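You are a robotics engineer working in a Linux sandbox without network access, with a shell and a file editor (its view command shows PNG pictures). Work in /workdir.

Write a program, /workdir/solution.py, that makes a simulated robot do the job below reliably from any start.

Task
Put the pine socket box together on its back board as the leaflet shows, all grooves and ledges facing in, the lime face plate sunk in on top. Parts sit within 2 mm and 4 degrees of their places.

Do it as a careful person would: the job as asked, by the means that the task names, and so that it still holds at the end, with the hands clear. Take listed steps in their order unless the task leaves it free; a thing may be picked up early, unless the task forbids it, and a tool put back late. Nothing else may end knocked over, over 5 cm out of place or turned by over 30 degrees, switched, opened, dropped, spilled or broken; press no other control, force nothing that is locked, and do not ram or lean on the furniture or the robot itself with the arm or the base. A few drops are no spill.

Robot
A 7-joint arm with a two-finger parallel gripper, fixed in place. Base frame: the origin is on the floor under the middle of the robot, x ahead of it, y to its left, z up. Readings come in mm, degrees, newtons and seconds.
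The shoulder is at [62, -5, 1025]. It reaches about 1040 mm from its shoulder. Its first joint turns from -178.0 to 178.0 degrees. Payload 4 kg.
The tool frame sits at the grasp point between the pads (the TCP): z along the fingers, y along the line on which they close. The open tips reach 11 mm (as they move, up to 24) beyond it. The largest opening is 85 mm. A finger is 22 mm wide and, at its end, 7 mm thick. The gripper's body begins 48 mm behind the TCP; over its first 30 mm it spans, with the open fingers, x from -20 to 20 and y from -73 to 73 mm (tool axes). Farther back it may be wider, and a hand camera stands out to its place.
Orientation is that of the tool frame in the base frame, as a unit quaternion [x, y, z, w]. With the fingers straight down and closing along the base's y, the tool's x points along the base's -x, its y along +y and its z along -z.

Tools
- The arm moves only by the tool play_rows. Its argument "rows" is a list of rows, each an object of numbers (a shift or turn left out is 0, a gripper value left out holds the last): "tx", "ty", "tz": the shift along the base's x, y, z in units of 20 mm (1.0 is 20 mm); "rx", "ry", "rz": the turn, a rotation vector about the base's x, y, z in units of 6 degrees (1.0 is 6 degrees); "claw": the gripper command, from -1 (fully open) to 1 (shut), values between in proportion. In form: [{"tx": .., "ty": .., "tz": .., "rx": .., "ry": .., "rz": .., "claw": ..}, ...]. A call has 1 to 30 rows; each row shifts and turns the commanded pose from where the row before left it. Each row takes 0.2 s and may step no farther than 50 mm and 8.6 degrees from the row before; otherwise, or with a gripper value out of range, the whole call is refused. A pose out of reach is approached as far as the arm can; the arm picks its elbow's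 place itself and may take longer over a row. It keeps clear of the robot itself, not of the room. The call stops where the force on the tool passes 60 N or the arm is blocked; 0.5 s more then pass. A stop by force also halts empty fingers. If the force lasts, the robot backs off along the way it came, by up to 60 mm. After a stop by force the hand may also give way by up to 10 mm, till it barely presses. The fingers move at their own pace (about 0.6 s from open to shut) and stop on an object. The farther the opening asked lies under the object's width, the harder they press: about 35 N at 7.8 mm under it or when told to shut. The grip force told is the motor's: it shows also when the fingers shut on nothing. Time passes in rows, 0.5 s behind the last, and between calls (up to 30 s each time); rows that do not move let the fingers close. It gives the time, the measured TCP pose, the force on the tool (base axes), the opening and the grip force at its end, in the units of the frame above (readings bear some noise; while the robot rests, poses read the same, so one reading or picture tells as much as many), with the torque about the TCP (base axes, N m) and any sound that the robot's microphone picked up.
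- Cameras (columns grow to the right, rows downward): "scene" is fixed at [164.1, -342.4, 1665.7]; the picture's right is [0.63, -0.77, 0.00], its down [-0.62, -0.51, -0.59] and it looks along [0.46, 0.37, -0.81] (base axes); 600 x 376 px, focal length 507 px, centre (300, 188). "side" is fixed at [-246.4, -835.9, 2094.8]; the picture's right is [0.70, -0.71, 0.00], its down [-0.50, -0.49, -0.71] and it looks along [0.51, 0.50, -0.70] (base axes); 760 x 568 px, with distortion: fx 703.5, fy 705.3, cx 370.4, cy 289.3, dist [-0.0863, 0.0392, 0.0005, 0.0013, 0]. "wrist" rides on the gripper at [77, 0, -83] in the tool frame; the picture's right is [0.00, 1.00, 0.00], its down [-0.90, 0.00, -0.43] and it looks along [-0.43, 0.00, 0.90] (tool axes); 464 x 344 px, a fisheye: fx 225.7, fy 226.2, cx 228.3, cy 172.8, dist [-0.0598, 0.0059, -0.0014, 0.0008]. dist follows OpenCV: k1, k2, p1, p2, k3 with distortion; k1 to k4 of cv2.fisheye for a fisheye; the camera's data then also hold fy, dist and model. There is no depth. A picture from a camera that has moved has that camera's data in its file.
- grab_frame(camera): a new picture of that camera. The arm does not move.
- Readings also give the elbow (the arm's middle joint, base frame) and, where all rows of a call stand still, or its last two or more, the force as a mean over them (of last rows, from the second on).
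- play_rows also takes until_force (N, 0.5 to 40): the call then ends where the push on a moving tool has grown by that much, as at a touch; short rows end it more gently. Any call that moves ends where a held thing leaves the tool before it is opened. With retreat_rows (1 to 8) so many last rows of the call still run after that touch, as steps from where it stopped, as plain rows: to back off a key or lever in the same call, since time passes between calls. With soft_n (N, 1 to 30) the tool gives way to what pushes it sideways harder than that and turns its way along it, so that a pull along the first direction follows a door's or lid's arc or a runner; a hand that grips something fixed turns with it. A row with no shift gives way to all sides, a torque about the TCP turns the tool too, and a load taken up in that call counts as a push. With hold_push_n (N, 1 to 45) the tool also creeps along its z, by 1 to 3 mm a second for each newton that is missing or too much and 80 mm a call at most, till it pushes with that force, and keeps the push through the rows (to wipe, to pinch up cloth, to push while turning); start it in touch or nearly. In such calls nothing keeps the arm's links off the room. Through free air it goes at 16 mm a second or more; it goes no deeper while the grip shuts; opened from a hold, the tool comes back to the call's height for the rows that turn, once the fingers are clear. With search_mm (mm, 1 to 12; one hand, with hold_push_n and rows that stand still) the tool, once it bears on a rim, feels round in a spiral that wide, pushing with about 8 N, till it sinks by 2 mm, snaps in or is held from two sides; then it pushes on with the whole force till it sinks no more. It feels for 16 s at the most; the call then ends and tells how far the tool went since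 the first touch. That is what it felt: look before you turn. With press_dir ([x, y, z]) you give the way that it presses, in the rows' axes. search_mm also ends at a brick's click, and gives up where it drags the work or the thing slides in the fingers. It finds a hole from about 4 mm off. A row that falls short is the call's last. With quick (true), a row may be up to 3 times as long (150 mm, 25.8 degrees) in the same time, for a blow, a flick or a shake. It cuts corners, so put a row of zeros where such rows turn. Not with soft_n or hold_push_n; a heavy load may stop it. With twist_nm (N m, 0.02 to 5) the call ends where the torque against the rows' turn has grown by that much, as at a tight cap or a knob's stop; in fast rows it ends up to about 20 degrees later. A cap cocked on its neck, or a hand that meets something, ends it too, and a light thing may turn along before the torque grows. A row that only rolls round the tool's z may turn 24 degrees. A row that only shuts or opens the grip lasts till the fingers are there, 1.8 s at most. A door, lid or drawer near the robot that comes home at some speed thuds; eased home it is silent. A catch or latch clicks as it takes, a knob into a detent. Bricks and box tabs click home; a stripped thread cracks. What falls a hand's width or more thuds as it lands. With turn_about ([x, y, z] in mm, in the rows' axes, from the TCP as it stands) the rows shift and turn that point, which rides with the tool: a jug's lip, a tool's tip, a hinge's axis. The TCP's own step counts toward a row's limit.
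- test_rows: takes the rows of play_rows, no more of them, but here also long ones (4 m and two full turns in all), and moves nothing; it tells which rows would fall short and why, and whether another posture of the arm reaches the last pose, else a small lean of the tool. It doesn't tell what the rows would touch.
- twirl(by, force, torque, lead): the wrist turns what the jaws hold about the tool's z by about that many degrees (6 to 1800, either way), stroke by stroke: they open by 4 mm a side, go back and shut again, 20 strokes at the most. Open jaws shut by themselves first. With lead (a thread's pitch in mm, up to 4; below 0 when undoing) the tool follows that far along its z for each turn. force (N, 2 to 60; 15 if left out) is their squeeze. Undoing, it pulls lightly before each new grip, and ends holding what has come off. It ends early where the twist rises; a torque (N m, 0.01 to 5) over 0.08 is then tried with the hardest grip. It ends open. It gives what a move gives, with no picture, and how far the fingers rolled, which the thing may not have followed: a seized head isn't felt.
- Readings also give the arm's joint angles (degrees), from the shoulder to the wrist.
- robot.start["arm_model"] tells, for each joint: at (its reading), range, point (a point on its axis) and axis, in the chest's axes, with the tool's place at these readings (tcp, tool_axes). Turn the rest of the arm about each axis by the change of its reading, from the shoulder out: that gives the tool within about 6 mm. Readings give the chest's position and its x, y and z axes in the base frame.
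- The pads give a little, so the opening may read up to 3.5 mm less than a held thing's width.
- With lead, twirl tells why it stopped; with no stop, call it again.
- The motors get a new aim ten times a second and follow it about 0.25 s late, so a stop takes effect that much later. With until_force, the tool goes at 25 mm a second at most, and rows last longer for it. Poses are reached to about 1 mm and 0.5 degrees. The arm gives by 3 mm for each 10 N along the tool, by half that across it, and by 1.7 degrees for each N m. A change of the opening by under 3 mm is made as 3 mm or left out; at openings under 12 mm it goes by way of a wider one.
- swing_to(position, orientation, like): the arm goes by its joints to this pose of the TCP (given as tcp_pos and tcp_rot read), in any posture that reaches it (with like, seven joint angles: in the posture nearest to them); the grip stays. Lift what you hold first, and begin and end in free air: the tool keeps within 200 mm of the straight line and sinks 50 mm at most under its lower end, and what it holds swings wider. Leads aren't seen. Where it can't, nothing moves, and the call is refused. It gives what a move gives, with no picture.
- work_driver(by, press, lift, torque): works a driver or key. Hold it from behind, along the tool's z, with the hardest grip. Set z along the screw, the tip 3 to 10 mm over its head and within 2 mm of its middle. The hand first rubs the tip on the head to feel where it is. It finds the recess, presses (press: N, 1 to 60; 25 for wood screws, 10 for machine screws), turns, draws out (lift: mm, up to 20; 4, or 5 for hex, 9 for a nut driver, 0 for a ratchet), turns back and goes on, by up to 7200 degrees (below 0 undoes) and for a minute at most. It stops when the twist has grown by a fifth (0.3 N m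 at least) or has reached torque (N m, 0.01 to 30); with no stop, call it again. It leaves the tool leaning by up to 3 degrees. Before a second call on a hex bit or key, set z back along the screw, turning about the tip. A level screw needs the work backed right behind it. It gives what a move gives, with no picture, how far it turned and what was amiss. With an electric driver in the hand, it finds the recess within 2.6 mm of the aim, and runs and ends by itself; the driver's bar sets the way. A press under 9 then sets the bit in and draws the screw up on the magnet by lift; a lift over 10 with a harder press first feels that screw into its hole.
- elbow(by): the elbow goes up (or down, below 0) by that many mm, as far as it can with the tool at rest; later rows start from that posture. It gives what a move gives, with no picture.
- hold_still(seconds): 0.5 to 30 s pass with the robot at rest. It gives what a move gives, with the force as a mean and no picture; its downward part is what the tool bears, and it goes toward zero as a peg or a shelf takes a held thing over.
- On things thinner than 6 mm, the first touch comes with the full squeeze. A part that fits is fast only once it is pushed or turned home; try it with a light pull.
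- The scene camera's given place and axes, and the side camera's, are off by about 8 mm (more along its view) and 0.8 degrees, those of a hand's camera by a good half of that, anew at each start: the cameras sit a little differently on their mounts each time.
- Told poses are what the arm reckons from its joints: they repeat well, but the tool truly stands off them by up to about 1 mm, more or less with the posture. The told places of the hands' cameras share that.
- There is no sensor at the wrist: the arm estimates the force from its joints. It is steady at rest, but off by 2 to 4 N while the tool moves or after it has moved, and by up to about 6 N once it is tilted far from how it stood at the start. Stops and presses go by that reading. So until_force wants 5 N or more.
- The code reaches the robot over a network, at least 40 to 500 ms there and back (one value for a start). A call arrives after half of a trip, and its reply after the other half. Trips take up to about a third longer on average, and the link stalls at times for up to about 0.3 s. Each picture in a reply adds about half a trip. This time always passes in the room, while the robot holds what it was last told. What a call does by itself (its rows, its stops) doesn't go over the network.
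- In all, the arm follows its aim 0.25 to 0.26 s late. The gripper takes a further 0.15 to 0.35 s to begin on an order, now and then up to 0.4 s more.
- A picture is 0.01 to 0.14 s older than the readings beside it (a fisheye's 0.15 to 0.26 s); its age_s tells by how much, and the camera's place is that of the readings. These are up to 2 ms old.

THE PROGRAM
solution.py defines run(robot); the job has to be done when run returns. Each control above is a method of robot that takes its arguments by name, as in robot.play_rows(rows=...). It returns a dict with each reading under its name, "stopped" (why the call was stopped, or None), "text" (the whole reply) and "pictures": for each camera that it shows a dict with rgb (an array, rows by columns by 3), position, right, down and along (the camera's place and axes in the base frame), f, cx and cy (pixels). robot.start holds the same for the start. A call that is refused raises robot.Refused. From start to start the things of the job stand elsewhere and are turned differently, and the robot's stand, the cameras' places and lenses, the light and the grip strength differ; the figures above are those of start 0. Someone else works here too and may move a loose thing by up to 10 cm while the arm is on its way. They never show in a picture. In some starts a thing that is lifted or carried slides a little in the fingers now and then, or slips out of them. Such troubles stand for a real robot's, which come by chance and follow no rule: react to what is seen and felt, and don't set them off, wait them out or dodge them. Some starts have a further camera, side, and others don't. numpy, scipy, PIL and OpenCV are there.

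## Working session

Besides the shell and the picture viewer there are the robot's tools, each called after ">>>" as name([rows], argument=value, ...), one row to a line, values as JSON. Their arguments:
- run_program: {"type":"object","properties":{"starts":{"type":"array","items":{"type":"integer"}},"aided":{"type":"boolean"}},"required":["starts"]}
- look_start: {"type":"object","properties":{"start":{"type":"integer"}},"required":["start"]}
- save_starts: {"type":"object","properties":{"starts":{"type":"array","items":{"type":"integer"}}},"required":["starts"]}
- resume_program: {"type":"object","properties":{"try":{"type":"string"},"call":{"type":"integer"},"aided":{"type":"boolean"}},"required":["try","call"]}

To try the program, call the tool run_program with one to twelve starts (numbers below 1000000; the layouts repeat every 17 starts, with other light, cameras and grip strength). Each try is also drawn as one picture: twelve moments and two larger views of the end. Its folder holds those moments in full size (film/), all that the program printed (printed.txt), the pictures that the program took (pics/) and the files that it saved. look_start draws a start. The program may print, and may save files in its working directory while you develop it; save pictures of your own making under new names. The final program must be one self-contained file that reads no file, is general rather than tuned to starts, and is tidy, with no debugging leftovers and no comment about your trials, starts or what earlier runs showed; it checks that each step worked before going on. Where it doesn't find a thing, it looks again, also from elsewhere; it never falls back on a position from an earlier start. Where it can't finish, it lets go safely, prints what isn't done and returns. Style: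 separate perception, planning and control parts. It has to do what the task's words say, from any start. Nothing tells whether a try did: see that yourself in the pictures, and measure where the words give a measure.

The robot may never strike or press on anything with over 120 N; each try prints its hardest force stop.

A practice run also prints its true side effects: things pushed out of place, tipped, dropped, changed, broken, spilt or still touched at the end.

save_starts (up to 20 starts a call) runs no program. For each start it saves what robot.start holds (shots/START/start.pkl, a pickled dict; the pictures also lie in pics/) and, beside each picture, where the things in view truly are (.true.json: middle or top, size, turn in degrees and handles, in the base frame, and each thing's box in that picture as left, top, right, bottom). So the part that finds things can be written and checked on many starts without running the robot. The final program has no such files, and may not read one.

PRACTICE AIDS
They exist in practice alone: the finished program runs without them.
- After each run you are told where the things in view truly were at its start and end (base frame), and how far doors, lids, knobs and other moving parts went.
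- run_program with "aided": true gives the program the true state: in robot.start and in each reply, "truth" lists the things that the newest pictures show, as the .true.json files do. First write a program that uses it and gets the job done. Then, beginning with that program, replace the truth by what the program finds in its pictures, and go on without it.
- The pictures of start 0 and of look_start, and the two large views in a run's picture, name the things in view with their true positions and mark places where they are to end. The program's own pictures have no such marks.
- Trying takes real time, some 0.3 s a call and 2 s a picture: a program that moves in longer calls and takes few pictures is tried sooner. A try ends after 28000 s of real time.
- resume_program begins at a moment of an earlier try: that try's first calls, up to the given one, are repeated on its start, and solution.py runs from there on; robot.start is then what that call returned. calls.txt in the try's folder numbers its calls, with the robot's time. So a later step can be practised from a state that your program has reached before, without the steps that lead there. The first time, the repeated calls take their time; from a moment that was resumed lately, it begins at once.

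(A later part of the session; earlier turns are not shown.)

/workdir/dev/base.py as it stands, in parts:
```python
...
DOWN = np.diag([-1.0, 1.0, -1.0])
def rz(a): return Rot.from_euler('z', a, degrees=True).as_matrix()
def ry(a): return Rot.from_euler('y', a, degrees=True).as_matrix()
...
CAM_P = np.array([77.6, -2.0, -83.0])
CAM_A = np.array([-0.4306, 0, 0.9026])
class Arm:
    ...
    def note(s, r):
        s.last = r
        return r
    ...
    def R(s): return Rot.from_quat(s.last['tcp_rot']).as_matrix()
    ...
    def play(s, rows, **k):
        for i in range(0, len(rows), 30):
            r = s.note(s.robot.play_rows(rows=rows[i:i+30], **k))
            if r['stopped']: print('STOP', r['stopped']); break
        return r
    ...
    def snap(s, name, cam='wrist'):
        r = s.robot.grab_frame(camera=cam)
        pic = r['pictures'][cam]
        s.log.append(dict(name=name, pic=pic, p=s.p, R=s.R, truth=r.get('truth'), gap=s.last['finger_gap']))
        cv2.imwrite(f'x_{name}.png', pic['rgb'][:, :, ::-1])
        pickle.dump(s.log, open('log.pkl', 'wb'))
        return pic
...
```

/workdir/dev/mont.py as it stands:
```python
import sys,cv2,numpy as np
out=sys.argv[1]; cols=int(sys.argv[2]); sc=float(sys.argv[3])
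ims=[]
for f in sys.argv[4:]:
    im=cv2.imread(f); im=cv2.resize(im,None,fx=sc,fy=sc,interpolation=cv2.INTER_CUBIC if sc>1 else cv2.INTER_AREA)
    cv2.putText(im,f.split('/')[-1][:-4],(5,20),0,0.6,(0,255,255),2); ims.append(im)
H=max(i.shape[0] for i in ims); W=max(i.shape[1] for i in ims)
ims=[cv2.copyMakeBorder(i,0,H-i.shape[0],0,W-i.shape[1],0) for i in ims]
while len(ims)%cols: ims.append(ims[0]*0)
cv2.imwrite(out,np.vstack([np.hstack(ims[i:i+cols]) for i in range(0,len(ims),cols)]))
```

View /workdir/tmp/a.png

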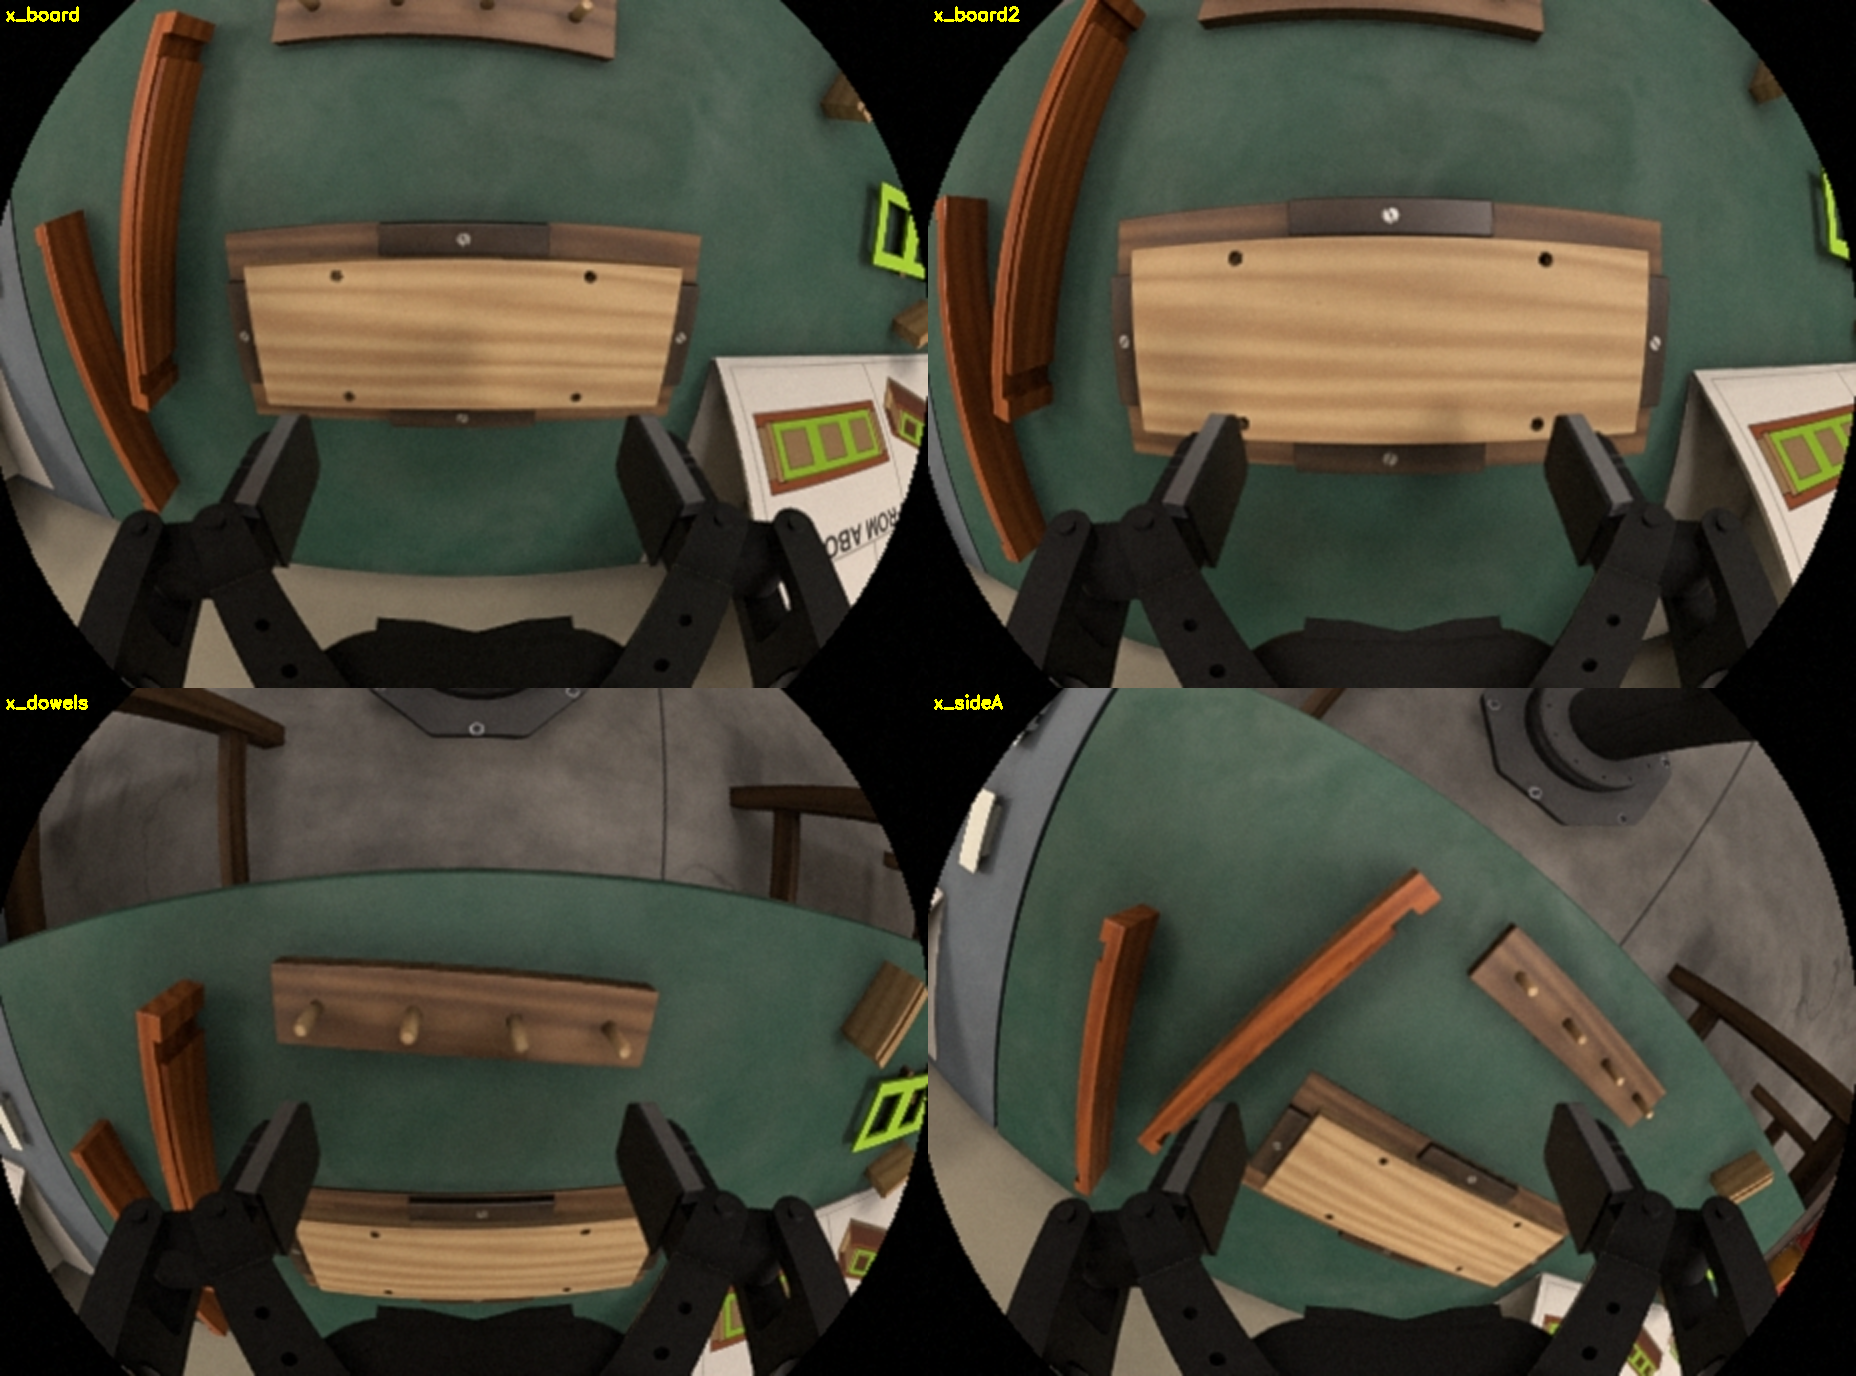

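View /workdir/tmp/b.png

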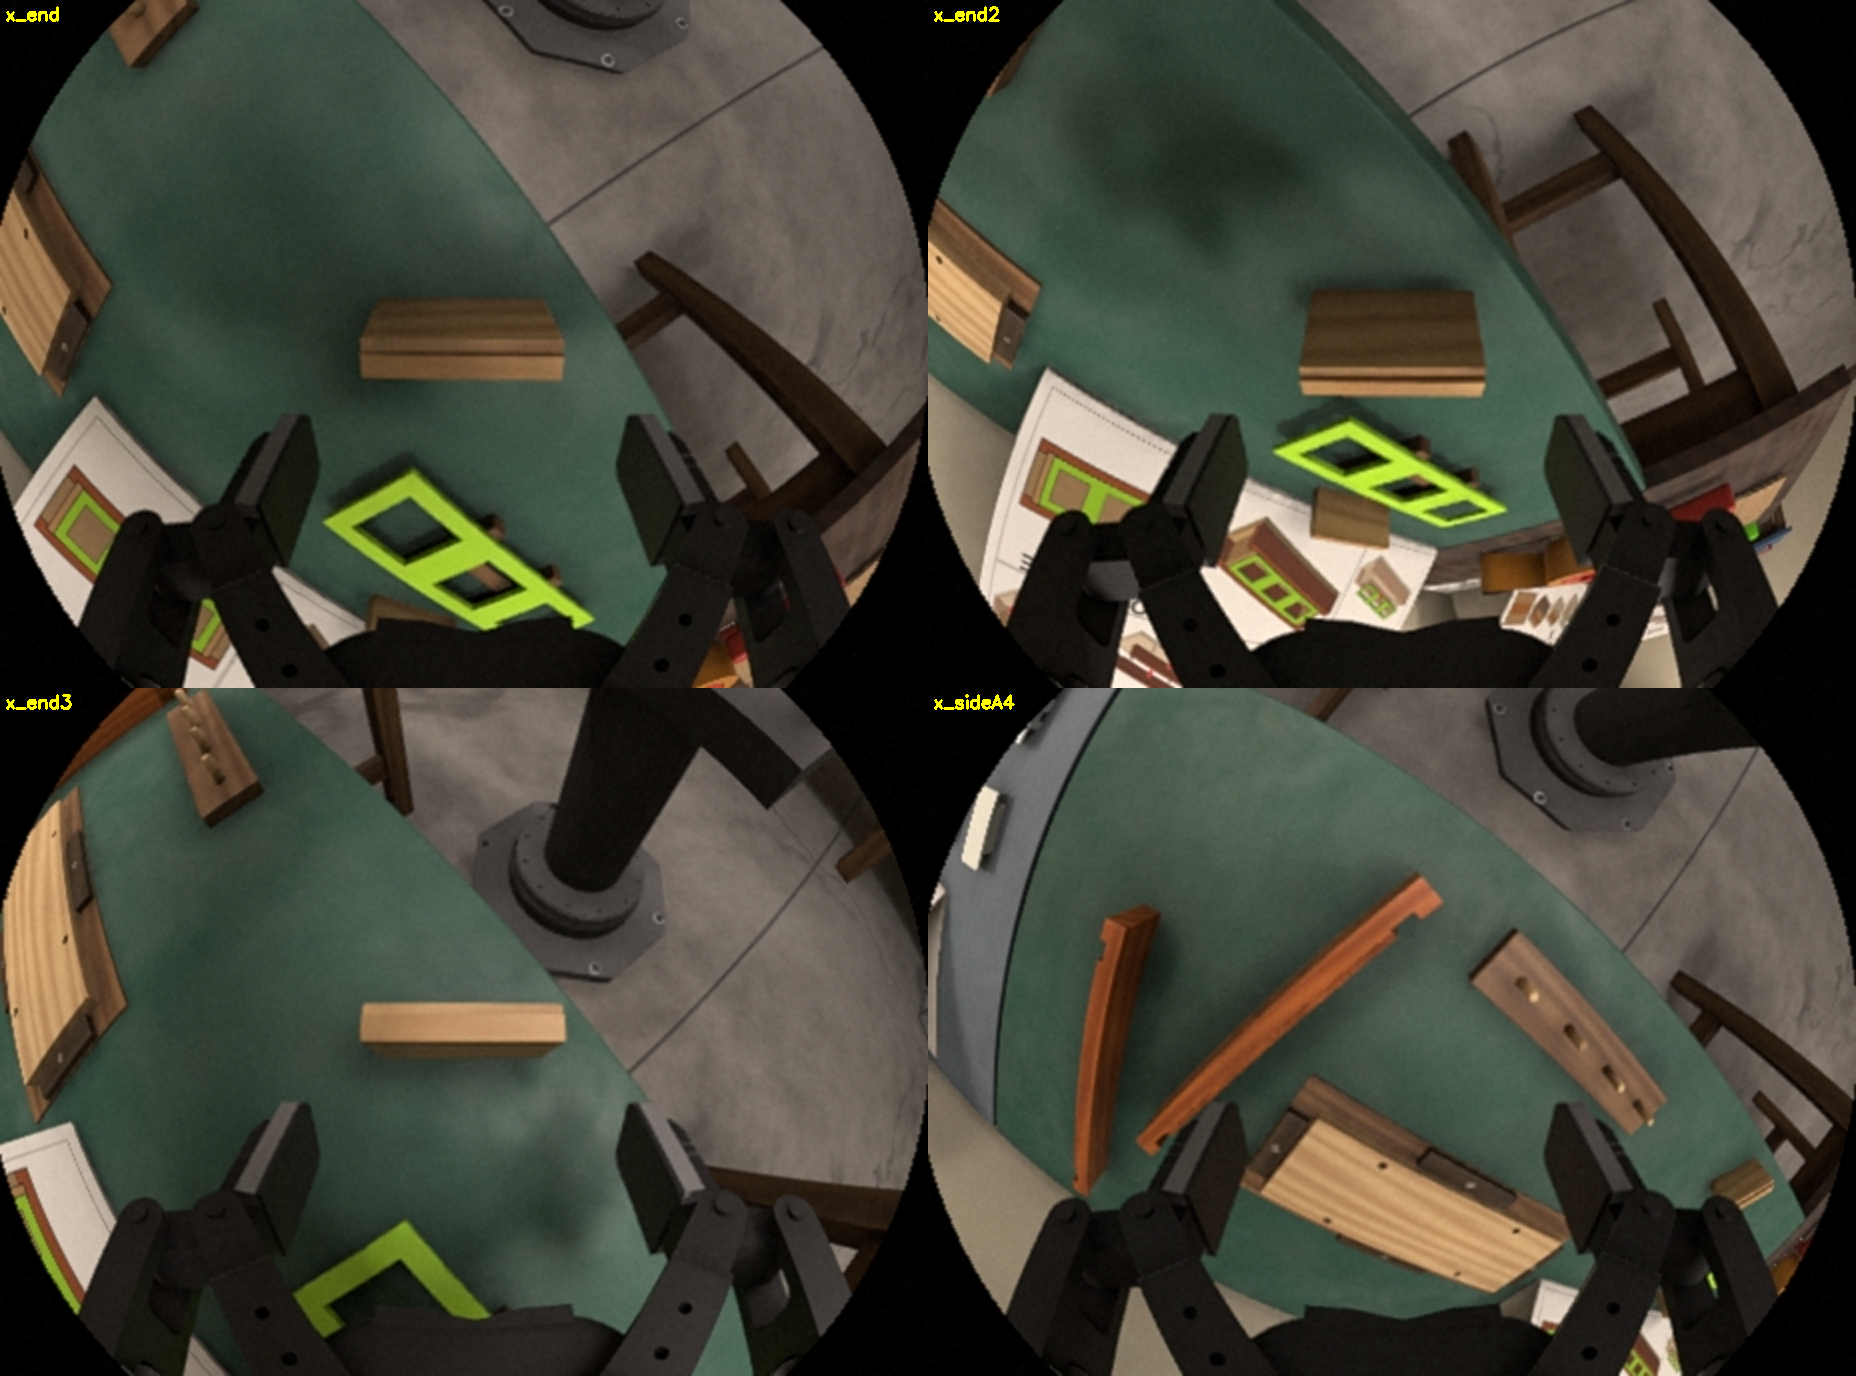

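View /workdir/runs/003_start0/film.png

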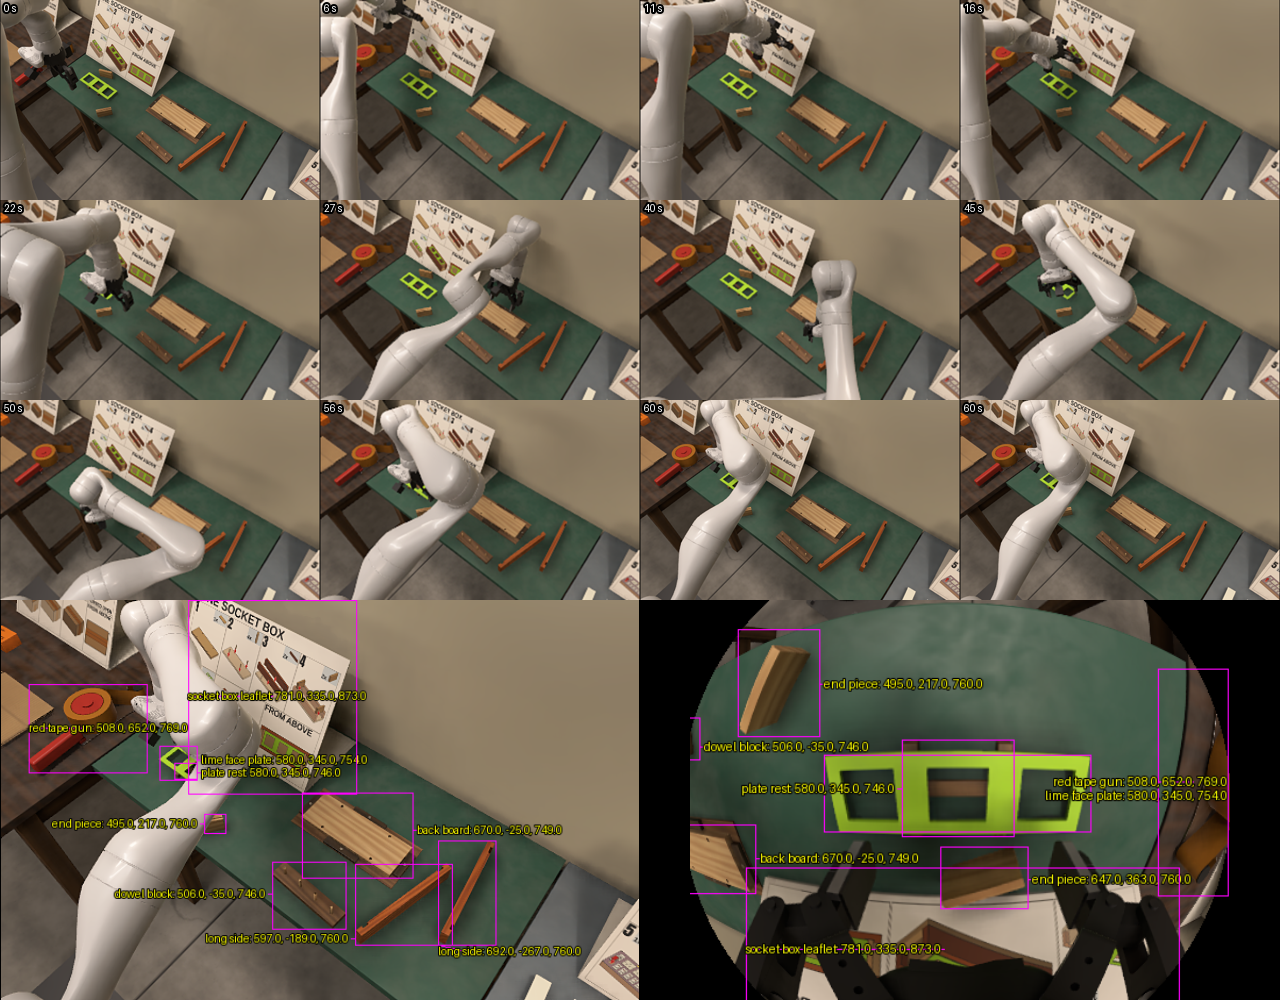

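```bash
cd /workdir; python3 -c "
import pickle,numpy as np
from scipy.spatial.transform import Rotation as Rot
np.set_printoptions(precision=3,suppress=True,linewidth=200)
for s in range(17):
    d=pickle.load(open(f'shots/{s}/start.pkl','rb'))
    w=d['pictures']['wrist']; R=Rot.from_quat(d['tcp_rot']).as_matrix()
    print(s,R.T@(w['position']-d['tcp_pos']),R.T@w['along'],w['f'],w['fy'],w['cx'],w['cy'],w['dist'],w['model'],w['rgb'].shape,d['joint angles'], d['pictures']['scene'].get('model'))
import cv2
ims=[]
for s in range(16):
    d=pickle.load(open(f'shots/{s+1}/start.pkl','rb'))
    im=d['pictures']['wrist']['rgb'][:,:,::-1].copy()
    cv2.putText(im,str(s+1),(5,25),0,1,(0,255,255),2)
    ims.append(im)
cv2.imwrite(f'tmp/a.png',np.vstack([np.hstack(ims[r*4:r*4+4]) for r in range(4)]))
"

```

```text
0 [ 77.6  -2.  -83. ] [-0.431  0.001  0.903] 225.7 226.2 228.3 172.8 [-0.06   0.006 -0.001  0.001] fisheye (344, 464, 3) [22.3, 22.6, -21.1, 89.4, 8.5, 69.6, 135.2] None
1 [ 78.5  -1.2 -82.8] [-0.431 -0.001  0.902] 225.7 226.2 228.3 172.8 [-0.06   0.006 -0.001  0.001] fisheye (344, 464, 3) [-24.0, 26.4, 24.5, 71.1, -10.7, 84.7, -132.7] None
2 [ 78.899   0.458 -83.   ] [-0.431  0.001  0.902] 225.7 226.2 228.3 172.8 [-0.06   0.006 -0.001  0.001] fisheye (344, 464, 3) [13.0, 13.4, 38.7, 86.0, -8.4, 83.5, -154.1] None
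3 [ 77.397  -1.555 -82.7  ] [-0.43   0.001  0.903] 225.7 226.2 228.3 172.8 [-0.06   0.006 -0.001  0.001] fisheye (344, 464, 3) [14.7, 27.7, 44.6, 85.8, -19.8, 74.5, -148.3] None
4 [ 78.2   0.5 -83. ] [-0.431 -0.     0.902] 225.7 226.2 228.3 172.8 [-0.06   0.006 -0.001  0.001] fisheye (344, 464, 3) [32.3, 21.6, -9.2, 73.3, 3.4, 85.4, 138.9] None
5 [ 75.6  -0.4 -82.8] [-0.429  0.001  0.903] 225.7 226.2 228.3 172.8 [-0.06   0.006 -0.001  0.001] fisheye (344, 464, 3) [-52.7, 16.8, 0.9, 97.5, -0.3, 65.8, -126.3] None
6 [ 76.466   1.234 -82.85 ] [-0.431  0.001  0.903] 225.7 226.2 228.3 172.8 [-0.06   0.006 -0.001  0.001] fisheye (344, 464, 3) [17.6, 25.4, 44.4, 92.9, -18.6, 69.5, -149.4] None
7 [ 78.501   0.243 -82.9  ] [-0.428 -0.001  0.904] 225.7 226.2 228.3 172.8 [-0.06   0.006 -0.001  0.001] fisheye (344, 464, 3) [-53.6, 17.8, 0.4, 93.6, -0.2, 68.7, -126.1] None
8 [ 78.234   1.1   -82.957] [-0.43   0.     0.903] 225.7 226.2 228.3 172.8 [-0.06   0.006 -0.001  0.001] fisheye (344, 464, 3) [13.3, 16.9, -26.9, 99.1, 8.4, 65.9, 137.3] None
9 [ 74.9   0.8 -82.9] [-0.429  0.     0.903] 225.7 226.2 228.3 172.8 [-0.06   0.006 -0.001  0.001] fisheye (344, 464, 3) [-21.3, 26.1, -60.5, 79.8, 22.5, 86.9, 142.3] None
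10 [ 76.4   2.1 -82.9] [-0.43  -0.001  0.903] 225.7 226.2 228.3 172.8 [-0.06   0.006 -0.001  0.001] fisheye (344, 464, 3) [49.6, 15.4, -2.2, 85.3, 0.6, 79.4, 128.1] None
11 [ 74.701  -0.451 -82.9  ] [-0.431  0.     0.902] 225.7 226.2 228.3 172.8 [-0.06   0.006 -0.001  0.001] fisheye (344, 464, 3) [0.2, 28.9, 39.7, 80.0, -18.4, 77.5, -140.1] None
12 [ 79.4  -2.  -81.8] [-0.429  0.002  0.903] 225.7 226.2 228.3 172.8 [-0.06   0.006 -0.001  0.001] fisheye (344, 464, 3) [-21.8, 12.4, 19.9, 101.1, -4.5, 67.3, -137.0] None
13 [ 75.034   1.    -83.15 ] [-0.43  -0.     0.903] 225.7 226.2 228.3 172.8 [-0.06   0.006 -0.001  0.001] fisheye (344, 464, 3) [4.7, 15.8, -33.3, 84.0, 8.7, 82.6, 141.9] None
14 [ 76.834   1.8   -82.954] [-0.431  0.003  0.902] 225.7 226.2 228.3 172.8 [-0.06   0.006 -0.001  0.001] fisheye (344, 464, 3) [-26.0, 24.4, -63.4, 89.2, 22.1, 80.0, 140.7] None
15 [ 78.3    -0.234 -82.801] [-0.43  -0.003  0.903] 225.7 226.2 228.3 172.8 [-0.06   0.006 -0.001  0.001] fisheye (344, 464, 3) [-62.1, 19.9, 2.8, 94.3, -1.1, 65.9, -114.9] None
16 [ 76.069   1.566 -83.002] [-0.428 -0.003  0.904] 225.7 226.2 228.3 172.8 [-0.06   0.006 -0.001  0.001] fisheye (344, 464, 3) [-20.2, 22.0, -52.4, 94.1, 18.2, 72.7, 144.4] None
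```

View /workdir/tmp/a.png

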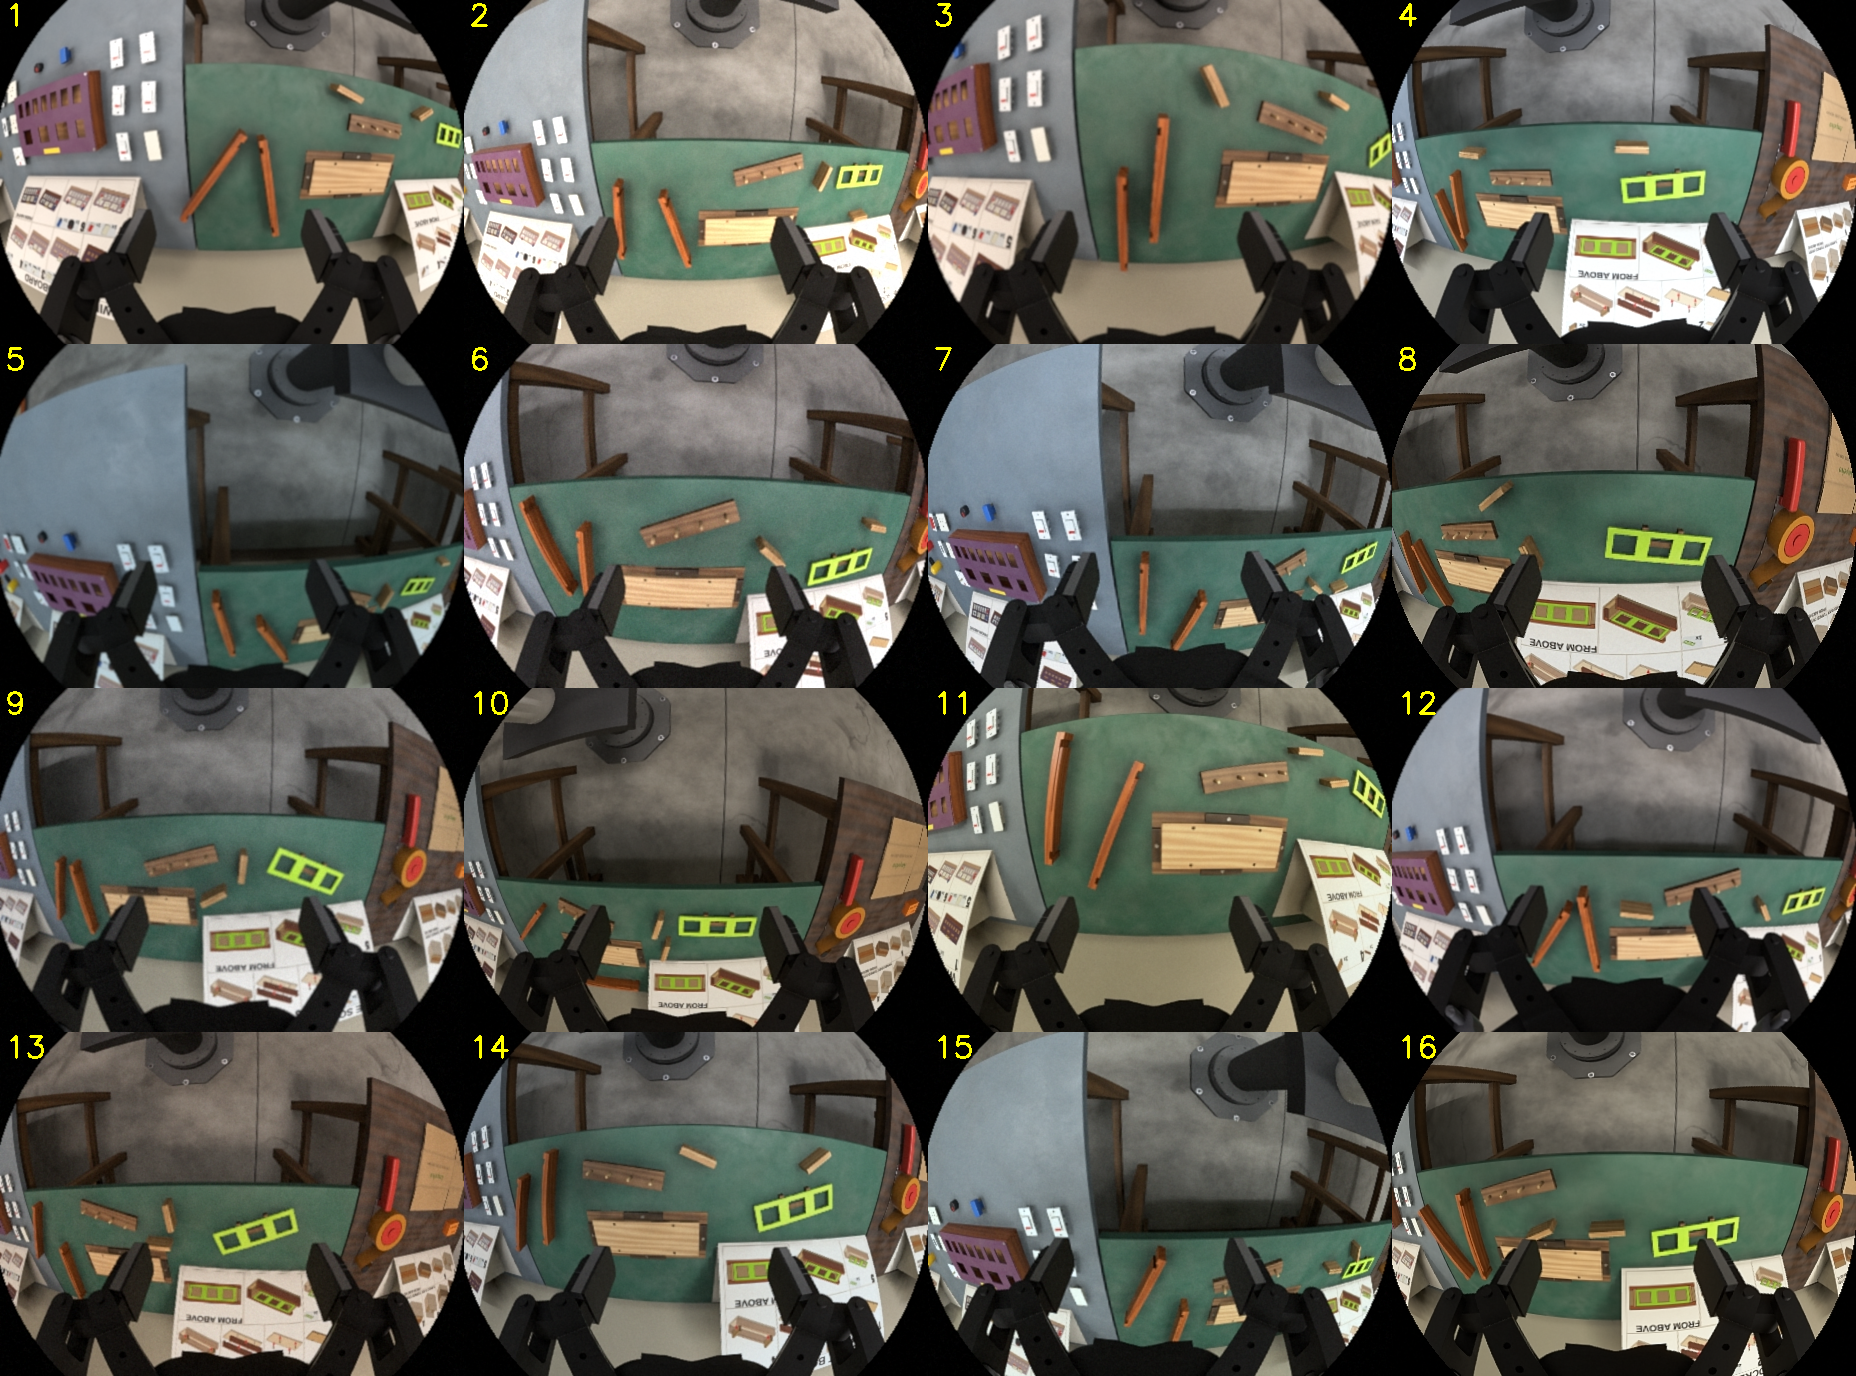

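```bash
cd /workdir; cat >> dev/base.py <<'E'

    def psi(s):
        R = s.R
        psi = np.degrees(np.arctan2(-R[0, 1], R[1, 1]))
        az = np.degrees(np.arctan2(s.p[1], s.p[0] - 60))
        want = s.last['joint angles'][6] + 180 + az
        return psi + 360 * np.round((want - psi) / 360)
    def go(s, p, psi, tilt=0., claw=None):
        p = np.array(p, float)
        az = np.degrees(np.arctan2(p[1], p[0] - 60))
        psi = az + (psi - az) % 360
        p0, psi0, R0 = s.p, s.psi(), s.R
        T0 = Rot.from_matrix(rz(-psi0) @ R0 @ DOWN.T).as_rotvec(degrees=True)
        T1 = np.array([0, tilt, 0.])
        n = int(max(1, np.ceil(np.linalg.norm(p - p0) / 40), np.ceil((abs(psi - psi0) + np.linalg.norm(T1 - T0)) / 8)))
        rows = []; pp, Rp = p0, R0
        for i in range(1, n + 1):
            f = i / n
            pi = p0 + f * (p - p0)
            Ri = rz(psi0 + f * (psi - psi0)) @ Rot.from_rotvec(T0 + f * (T1 - T0), degrees=True).as_matrix() @ DOWN
            rows += s.rows(pi, Ri, claw, 50, 8.6, pp, Rp); pp, Rp = pi, Ri
        return s.play(rows)
    def view(s, name, target, psi, tilt, dist, off=0):
        R = rz(psi) @ ry(tilt) @ DOWN
        cam = np.array(target, float) - R @ CAM_A * dist
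        p = cam - R @ CAM_P
        s.go(p, psi, tilt)
        print(name, p.round(1), s.p, s.last['joint angles'], s.last['wrist_force'])
        return s.snap(name)
E
cat > dev/e2.py <<'E'
def run(robot):
    a = Arm(robot)
    a.go([450, 200, 1000], 180)
    print(a.last['joint angles'])
    a.note(robot.elbow(by=200)); print(a.last['text'])
    a.go([600, -25, 950], 180)
    B = [670, -25, 755]
    for psi, tilt, d in [(180, 0, 200), (180, 0, 150), (180, 25, 150), (135, 0, 180), (90, 0, 180), (90, 20, 180), (45, 0, 180), (30, 0, 220), (225, 0, 200), (270, 0, 200), (270, 20, 190), (315, 0, 180)]:
        a.view(f'board_{psi}_{tilt}_{d}', B, psi, tilt, d)
    a.go([550, -50, 900], 180)
    for psi, tilt, d in [(180, 0, 150), (180, -20, 160), (90, 0, 170), (270, 0, 170)]:
        a.view(f'dow_{psi}_{tilt}_{d}', [506, -35, 765], psi, tilt, d)
    a.go([550, -150, 900], 256)
    S = np.array([597, -189, 775]); u = rz(166)[:, 0]
    for k, psi, tilt, d in [(0, 256, 0, 170), (0, 256, -25, 170), (0, 256, 25, 160), (80, 256, 25, 130), (80, 256, -10, 145), (-80, 256, 25, 130), (-80, 256, -10, 145), (80, 166, 10, 140), (0, 76, 0, 170)]:
        a.view(f'side_{k}_{psi}_{tilt}_{d}', S + k * u, psi, tilt, d)
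    a.go([550, -150, 900], 142)
    a.go([500, 200, 900], 142)
    for psi, tilt, d in [(52, 0, 140), (52, -20, 150), (142, 0, 140), (142, -25, 150), (232, 0, 140), (232, 25, 130), (322, 0, 140)]:
        a.view(f'end_{psi}_{tilt}_{d}', [495, 217, 775], psi, tilt, d)
    a.go([500, 217, 900], 322)
    for psi, tilt, d in [(340, 0, 170), (340, -25, 170), (270, 0, 170), (270, -25, 190), (340, 25, 170)]:
        a.view(f'plate_{psi}_{tilt}_{d}', [580, 345, 756], psi, tilt, d)
    a.go([500, 217, 950], 322)
    for c in (-0.5, 0, 0.3, 0.5, 0.7, 0.85, 1):
        a.play([dict(claw=c)]); print(c, a.last['finger_gap'], a.last['grasp_force'], a.last['time_s']); a.snap(f'claw{c}'); 
    a.snap('scene', 'scene')
E
cat dev/base.py dev/e2.py > solution.py
```

```text
(no output)
```

>>> run_program(starts=[0])

```text
start 0: the program ran to its end; ended at 164 s after 98 calls; force stops 0; side effects: none; picture: runs/004_start0/film.png
truly, at the start (base frame, mm): dowel middle [507.0, -15.0, 759.0], turned -95.0 degrees; dowel middle [504.0, -54.0, 759.0], turned -95.0 degrees; dowel middle [501.0, -94.0, 759.0], turned -95.0 degrees; long side middle [597.0, -189.0, 760.0], turned 166.0 degrees; end piece middle [495.0, 217.0, 760.0], turned 52.0 degrees; long side middle [692.0, -267.0, 760.0], turned 7.0 degrees; end piece middle [647.0, 363.0, 760.0], turned -159.0 degrees; lime face plate middle [580.0, 345.0, 754.0], turned -90.0 degrees; plate rest middle [580.0, 345.0, 746.0], turned -90.0 degrees; dowel block middle [506.0, -35.0, 746.0], turned -95.0 degrees; socket box leaflet middle [781.0, 335.0, 873.0], turned -90.0 degrees
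truly, at the end (base frame, mm): dowel middle [504.0, -54.0, 759.0], turned -95.0 degrees; dowel middle [501.0, -94.0, 759.0], turned -95.0 degrees; long side middle [597.0, -189.0, 760.0], turned 166.0 degrees; end piece middle [495.0, 217.0, 760.0], turned 52.0 degrees; long side middle [692.0, -267.0, 760.0], turned 7.0 degrees; end piece middle [647.0, 363.0, 760.0], turned -159.0 degrees; lime face plate middle [580.0, 345.0, 754.0], turned -90.0 degrees; plate rest middle [580.0, 345.0, 746.0], turned -90.0 degrees; socket box leaflet middle [781.0, 335.0, 873.0], turned -90.0 degrees; dowel block middle [506.0, -35.0, 746.0], turned -95.0 degrees; back board middle [670.0, -25.0, 749.0], turned -90.0 degrees
5] [14.3, 52.4, 35.2, 76.8, -2.5, 58.3, 86.8] [2.7, 0.5, -1.8]
side_0_256_25_160 [ 590.8 -222.3  827. ] [ 591.1 -221.9  827.8] [-31.4, 54.0, 7.7, 67.6, -30.9, 71.8, 125.8] [0.6, -0.6, -3.2]
side_80_256_25_130 [ 513.1 -203.2  797. ] [ 512.7 -203.1  796.7] [-35.0, 48.5, 5.5, 87.6, -31.5, 59.4, 135.1] [2.2, -1.5, -1.5]
side_80_256_-10_145 [ 519.7 -176.6  824.8] [ 519.7 -177.5  824.9] [2.3, 41.2, 27.6, 96.1, -11.1, 45.9, 102.5] [2.0, -0.8, -2.3]
side_-80_256_25_130 [ 668.3 -241.9  797. ] [ 668.2 -241.   796.2] [-30.4, 67.9, 6.7, 41.7, -29.5, 81.3, 117.3] [0.8, -1.5, -3.0]
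side_-80_256_-10_145 [ 675.  -215.3  824.8] [ 674.9 -215.5  825.1] [-5.0, 58.7, 24.8, 55.5, -12.3, 67.5, 98.6] [2.0, -0.4, -3.9]
side_80_166_10_140 [ 495.  -165.6  814.7] [ 495.9 -165.7  814.8] [3.1, 37.2, 36.5, 112.1, -44.2, 34.5, 48.4] [1.5, -1.4, -0.2]
side_0_76_0_170 [ 596.1 -184.2  845.4] [ 596.1 -183.8  846.1] [10.4, 57.4, 62.0, 78.0, -50.7, 73.9, -50.7] [0.8, -2.5, -4.0]
end_52_0_140 [504.1 231.9 818.4] [503.6 231.4 818.9] [64.4, 58.0, 69.0, 94.8, -57.5, 69.6, -110.0] [0.8, -1.9, -2.9]
end_52_-20_150 [489.9 213.7 828.7] [489.1 213.7 829.5] [60.1, 44.3, 61.5, 118.0, -78.2, 51.4, -79.5] [0.7, -2.5, -2.1]
end_142_0_140 [480.1 226.1 818.4] [480.9 226.3 817.3] [59.0, 47.1, 51.0, 99.3, -43.6, 55.8, -28.5] [2.6, -2.2, -1.8]
end_142_-25_150 [501.9 209.1 828. ] [502.3 208.3 828.5] [35.2, 53.5, 41.7, 81.3, -47.9, 82.8, -20.7] [3.6, 0.8, -4.3]
end_232_0_140 [485.9 202.1 818.4] [486.  202.3 818.1] [43.5, 39.7, 28.0, 100.1, -24.4, 46.2, 48.1] [3.2, 0.1, -2.8]
end_232_25_130 [475.6 188.9 797. ] [475.4 188.7 797.3] [-3.9, 37.3, -24.9, 124.9, -54.5, 0.5, 92.9] [2.4, -0.7, -0.8]
end_322_0_140 [509.9 207.9 818.4] [510.3 208.5 818. ] [24.8, 40.3, 0.2, 93.7, -0.4, 46.4, 117.7] [1.4, 0.4, -2.7]
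plate_340_0_170 [584.8 345.4 826.4] [584.8 345.6 825.1] [31.6, 55.2, -3.9, 59.5, 3.6, 65.8, 124.7] [0.2, -2.6, -1.7]
plate_340_-25_170 [556.5 355.7 821.7] [556.  355.6 823.3] [54.8, 47.5, 14.2, 84.3, 18.7, 39.9, 100.4] [0.8, -2.4, -0.4]
plate_270_0_170 [582.  340.6 826.4] [582.7 340.8 826.4] [39.4, 54.5, 14.4, 61.4, -12.7, 65.9, 64.4] [-0.1, -1.7, -3.3]
plate_270_-25_190 [582.  386.2 834.4] [580.1 385.1 833.5] [46.8, 82.1, 98.9, 2.5, -79.1, 114.5, 51.2] [0.7, 1.1, -2.3]
plate_340_25_170 [612.4 335.3 818. ] [613.7 337.2 818.9] [25.3, 82.7, 73.5, 2.4, -90.6, 113.2, 131.2] [2.4, -2.1, -2.7]
-0.5 64.0 0.1 149.8
0 42.0 0.1 152.0
0.3 30.4 0.2 154.2
0.5 21.2 0.1 156.4
0.7 13.2 0.1 158.4
0.85 6.4 0.0 160.5
1 0.0 27.7 162.5
```

```bash
cd /workdir; d=runs/004_start0; head -42 $d/printed.txt; python3 dev/mont.py tmp/a.png 3 1.4 $d/x_side*.png;  python3 dev/mont.py tmp/b.png 4 1 $d/x_end*.png $d/x_plate*.png $d/x_claw{0,0.7,1}.png $d/x_scene.png
```

```text
[38.8, 20.1, 16.9, 91.2, -6.3, 69.5, -20.5]
time_s: 6.6
tcp_pos: [451.2, 198.4, 999.8]
tcp_rot: [1.0, 0.001, 0.0, -0.002]
wrist_force: [1.7, 0.8, -4.2]
torque: [-0.17, 0.28, 0.07]
finger_gap: 85.2
grasp_force: 0.2
joint angles: [38.7, 20.1, 16.9, 91.2, -6.3, 69.6, -20.5]
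elbow: [178.0, 87.0, 1419.0]
out of reach, approached as far as the arm can: row 1
chest position: [0.1, 0.0, 1024.7]
chest axes: [[1.0, 0.0, 0.0], [0.0, 1.0, 0.0], [0.0, 0.0, 1.0]]
board_180_0_200 [678.5 -27.  852.5] [677.9 -26.8 854. ] [5.6, 51.8, 18.1, 62.5, -15.1, 67.6, 11.5] [1.2, -3.0, -4.3]
board_180_0_150 [657.  -27.  807.4] [656.8 -26.9 806.6] [5.5, 52.6, 16.8, 70.4, -15.6, 59.4, 13.4] [1.6, -1.7, -2.9]
board_180_25_150 [636.1 -27.  797. ] [636.  -27.6 797.5] [2.4, 41.0, 8.9, 106.6, -42.4, 10.2, 42.9] [0.9, -2.2, -2.1]
board_135_0_180 [668.5 -26.3 834.5] [668.6 -26.9 833.3] [17.2, 56.7, 44.5, 67.1, -38.5, 70.2, -18.9] [0.6, -0.7, -2.1]
board_90_0_180 [668.  -24.9 834.5] [667.7 -24.7 834.6] [20.8, 59.1, 53.5, 67.8, -46.0, 73.3, -60.2] [1.6, -0.5, -2.3]
board_90_20_180 [668.    2.3 829.6] [668.3   2.  830.2] [34.9, 66.0, 63.4, 65.3, -37.1, 72.2, -73.5] [1.8, -0.2, -3.1]
board_45_0_180 [668.7 -23.5 834.5] [668.  -22.7 834.1] [23.7, 62.9, 62.8, 67.4, -53.8, 78.3, -102.1] [2.3, -0.9, -4.2]
board_30_0_220 [654.2 -31.8 870.6] [654.5 -32.2 870.9] [24.3, 59.9, 66.1, 68.6, -53.1, 81.8, -114.7] [0.7, -1.9, -2.8]
board_225_0_200 [677.4 -20.4 852.5] [677.4 -19.6 853.9] [9.9, 52.8, 26.5, 62.6, -22.2, 69.2, 60.0] [1.0, -0.7, -4.0]
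board_270_0_200 [672.  -16.5 852.5] [672. -17. 852.] [5.9, 51.1, 16.4, 64.2, -13.8, 66.5, 100.2] [2.7, 0.4, -2.8]
board_270_20_190 [672.  -51.3 839.6] [672.  -49.1 840.6] [-11.8, 55.4, 5.7, 59.5, -25.1, 72.7, 114.6] [3.1, 1.2, -3.1]
board_315_0_180 [671.5 -23.7 834.5] [670.7 -25.3 833.7] [0.2, 51.7, 5.9, 65.2, -5.3, 63.3, 141.0] [3.0, 1.3, -2.4]
dow_180_0_150 [493.  -37.  817.4] [493.3 -37.6 816.4] [21.1, 39.1, 39.2, 107.6, -33.6, 45.6, 36.1] [1.7, -2.2, -1.6]
dow_180_-20_160 [518.8 -37.  825.7] [519.6 -36.3 825.6] [16.6, 53.0, 39.1, 79.1, -25.6, 78.3, 25.9] [2.0, -1.3, -4.2]
dow_90_0_170 [504.  -30.6 835.4] [503.8 -31.2 835.7] [34.5, 46.9, 63.0, 105.8, -49.2, 59.4, -41.1] [1.0, -2.2, -2.8]
dow_270_0_170 [508.  -39.4 835.4] [508.  -39.9 835.6] [6.1, 34.1, 16.5, 103.9, -13.2, 43.5, 107.3] [1.7, 0.2, -3.7]
side_0_256_0_170 [ 597.9 -193.8  845.4] [ 599.1 -193.9  845.9] [-9.4, 46.7, 20.0, 75.6, -16.8, 60.4, 107.8] [1.4, 0.3, -3.0]
side_0_256_-25_170 [ 605.2 -164.5  840.7] [ 604.  -164.2  840.5] [14.3, 52.4, 35.2, 76.8, -2.5, 58.3, 86.8] [2.7, 0.5, -1.8]
side_0_256_25_160 [ 590.8 -222.3  827. ] [ 591.1 -221.9  827.8] [-31.4, 54.0, 7.7, 67.6, -30.9, 71.8, 125.8] [0.6, -0.6, -3.2]
side_80_256_25_130 [ 513.1 -203.2  797. ] [ 512.7 -203.1  796.7] [-35.0, 48.5, 5.5, 87.6, -31.5, 59.4, 135.1] [2.2, -1.5, -1.5]
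side_80_256_-10_145 [ 519.7 -176.6  824.8] [ 519.7 -177.5  824.9] [2.3, 41.2, 27.6, 96.1, -11.1, 45.9, 102.5] [2.0, -0.8, -2.3]
side_-80_256_25_130 [ 668.3 -241.9  797. ] [ 668.2 -241.   796.2] [-30.4, 67.9, 6.7, 41.7, -29.5, 81.3, 117.3] [0.8, -1.5, -3.0]
side_-80_256_-10_145 [ 675.  -215.3  824.8] [ 674.9 -215.5  825.1] [-5.0, 58.7, 24.8, 55.5, -12.3, 67.5, 98.6] [2.0, -0.4, -3.9]
side_80_166_10_140 [ 495.  -165.6  814.7] [ 495.9 -165.7  814.8] [3.1, 37.2, 36.5, 112.1, -44.2, 34.5, 48.4] [1.5, -1.4, -0.2]
side_0_76_0_170 [ 596.1 -184.2  845.4] [ 596.1 -183.8  846.1] [10.4, 57.4, 62.0, 78.0, -50.7, 73.9, -50.7] [0.8, -2.5, -4.0]
end_52_0_140 [504.1 231.9 818.4] [503.6 231.4 818.9] [64.4, 58.0, 69.0, 94.8, -57.5, 69.6, -110.0] [0.8, -1.9, -2.9]
end_52_-20_150 [489.9 213.7 828.7] [489.1 213.7 829.5] [60.1, 44.3, 61.5, 118.0, -78.2, 51.4, -79.5] [0.7, -2.5, -2.1]
end_142_0_140 [480.1 226.1 818.4] [480.9 226.3 817.3] [59.0, 47.1, 51.0, 99.3, -43.6, 55.8, -28.5] [2.6, -2.2, -1.8]
end_142_-25_150 [501.9 209.1 828. ] [502.3 208.3 828.5] [35.2, 53.5, 41.7, 81.3, -47.9, 82.8, -20.7] [3.6, 0.8, -4.3]
```

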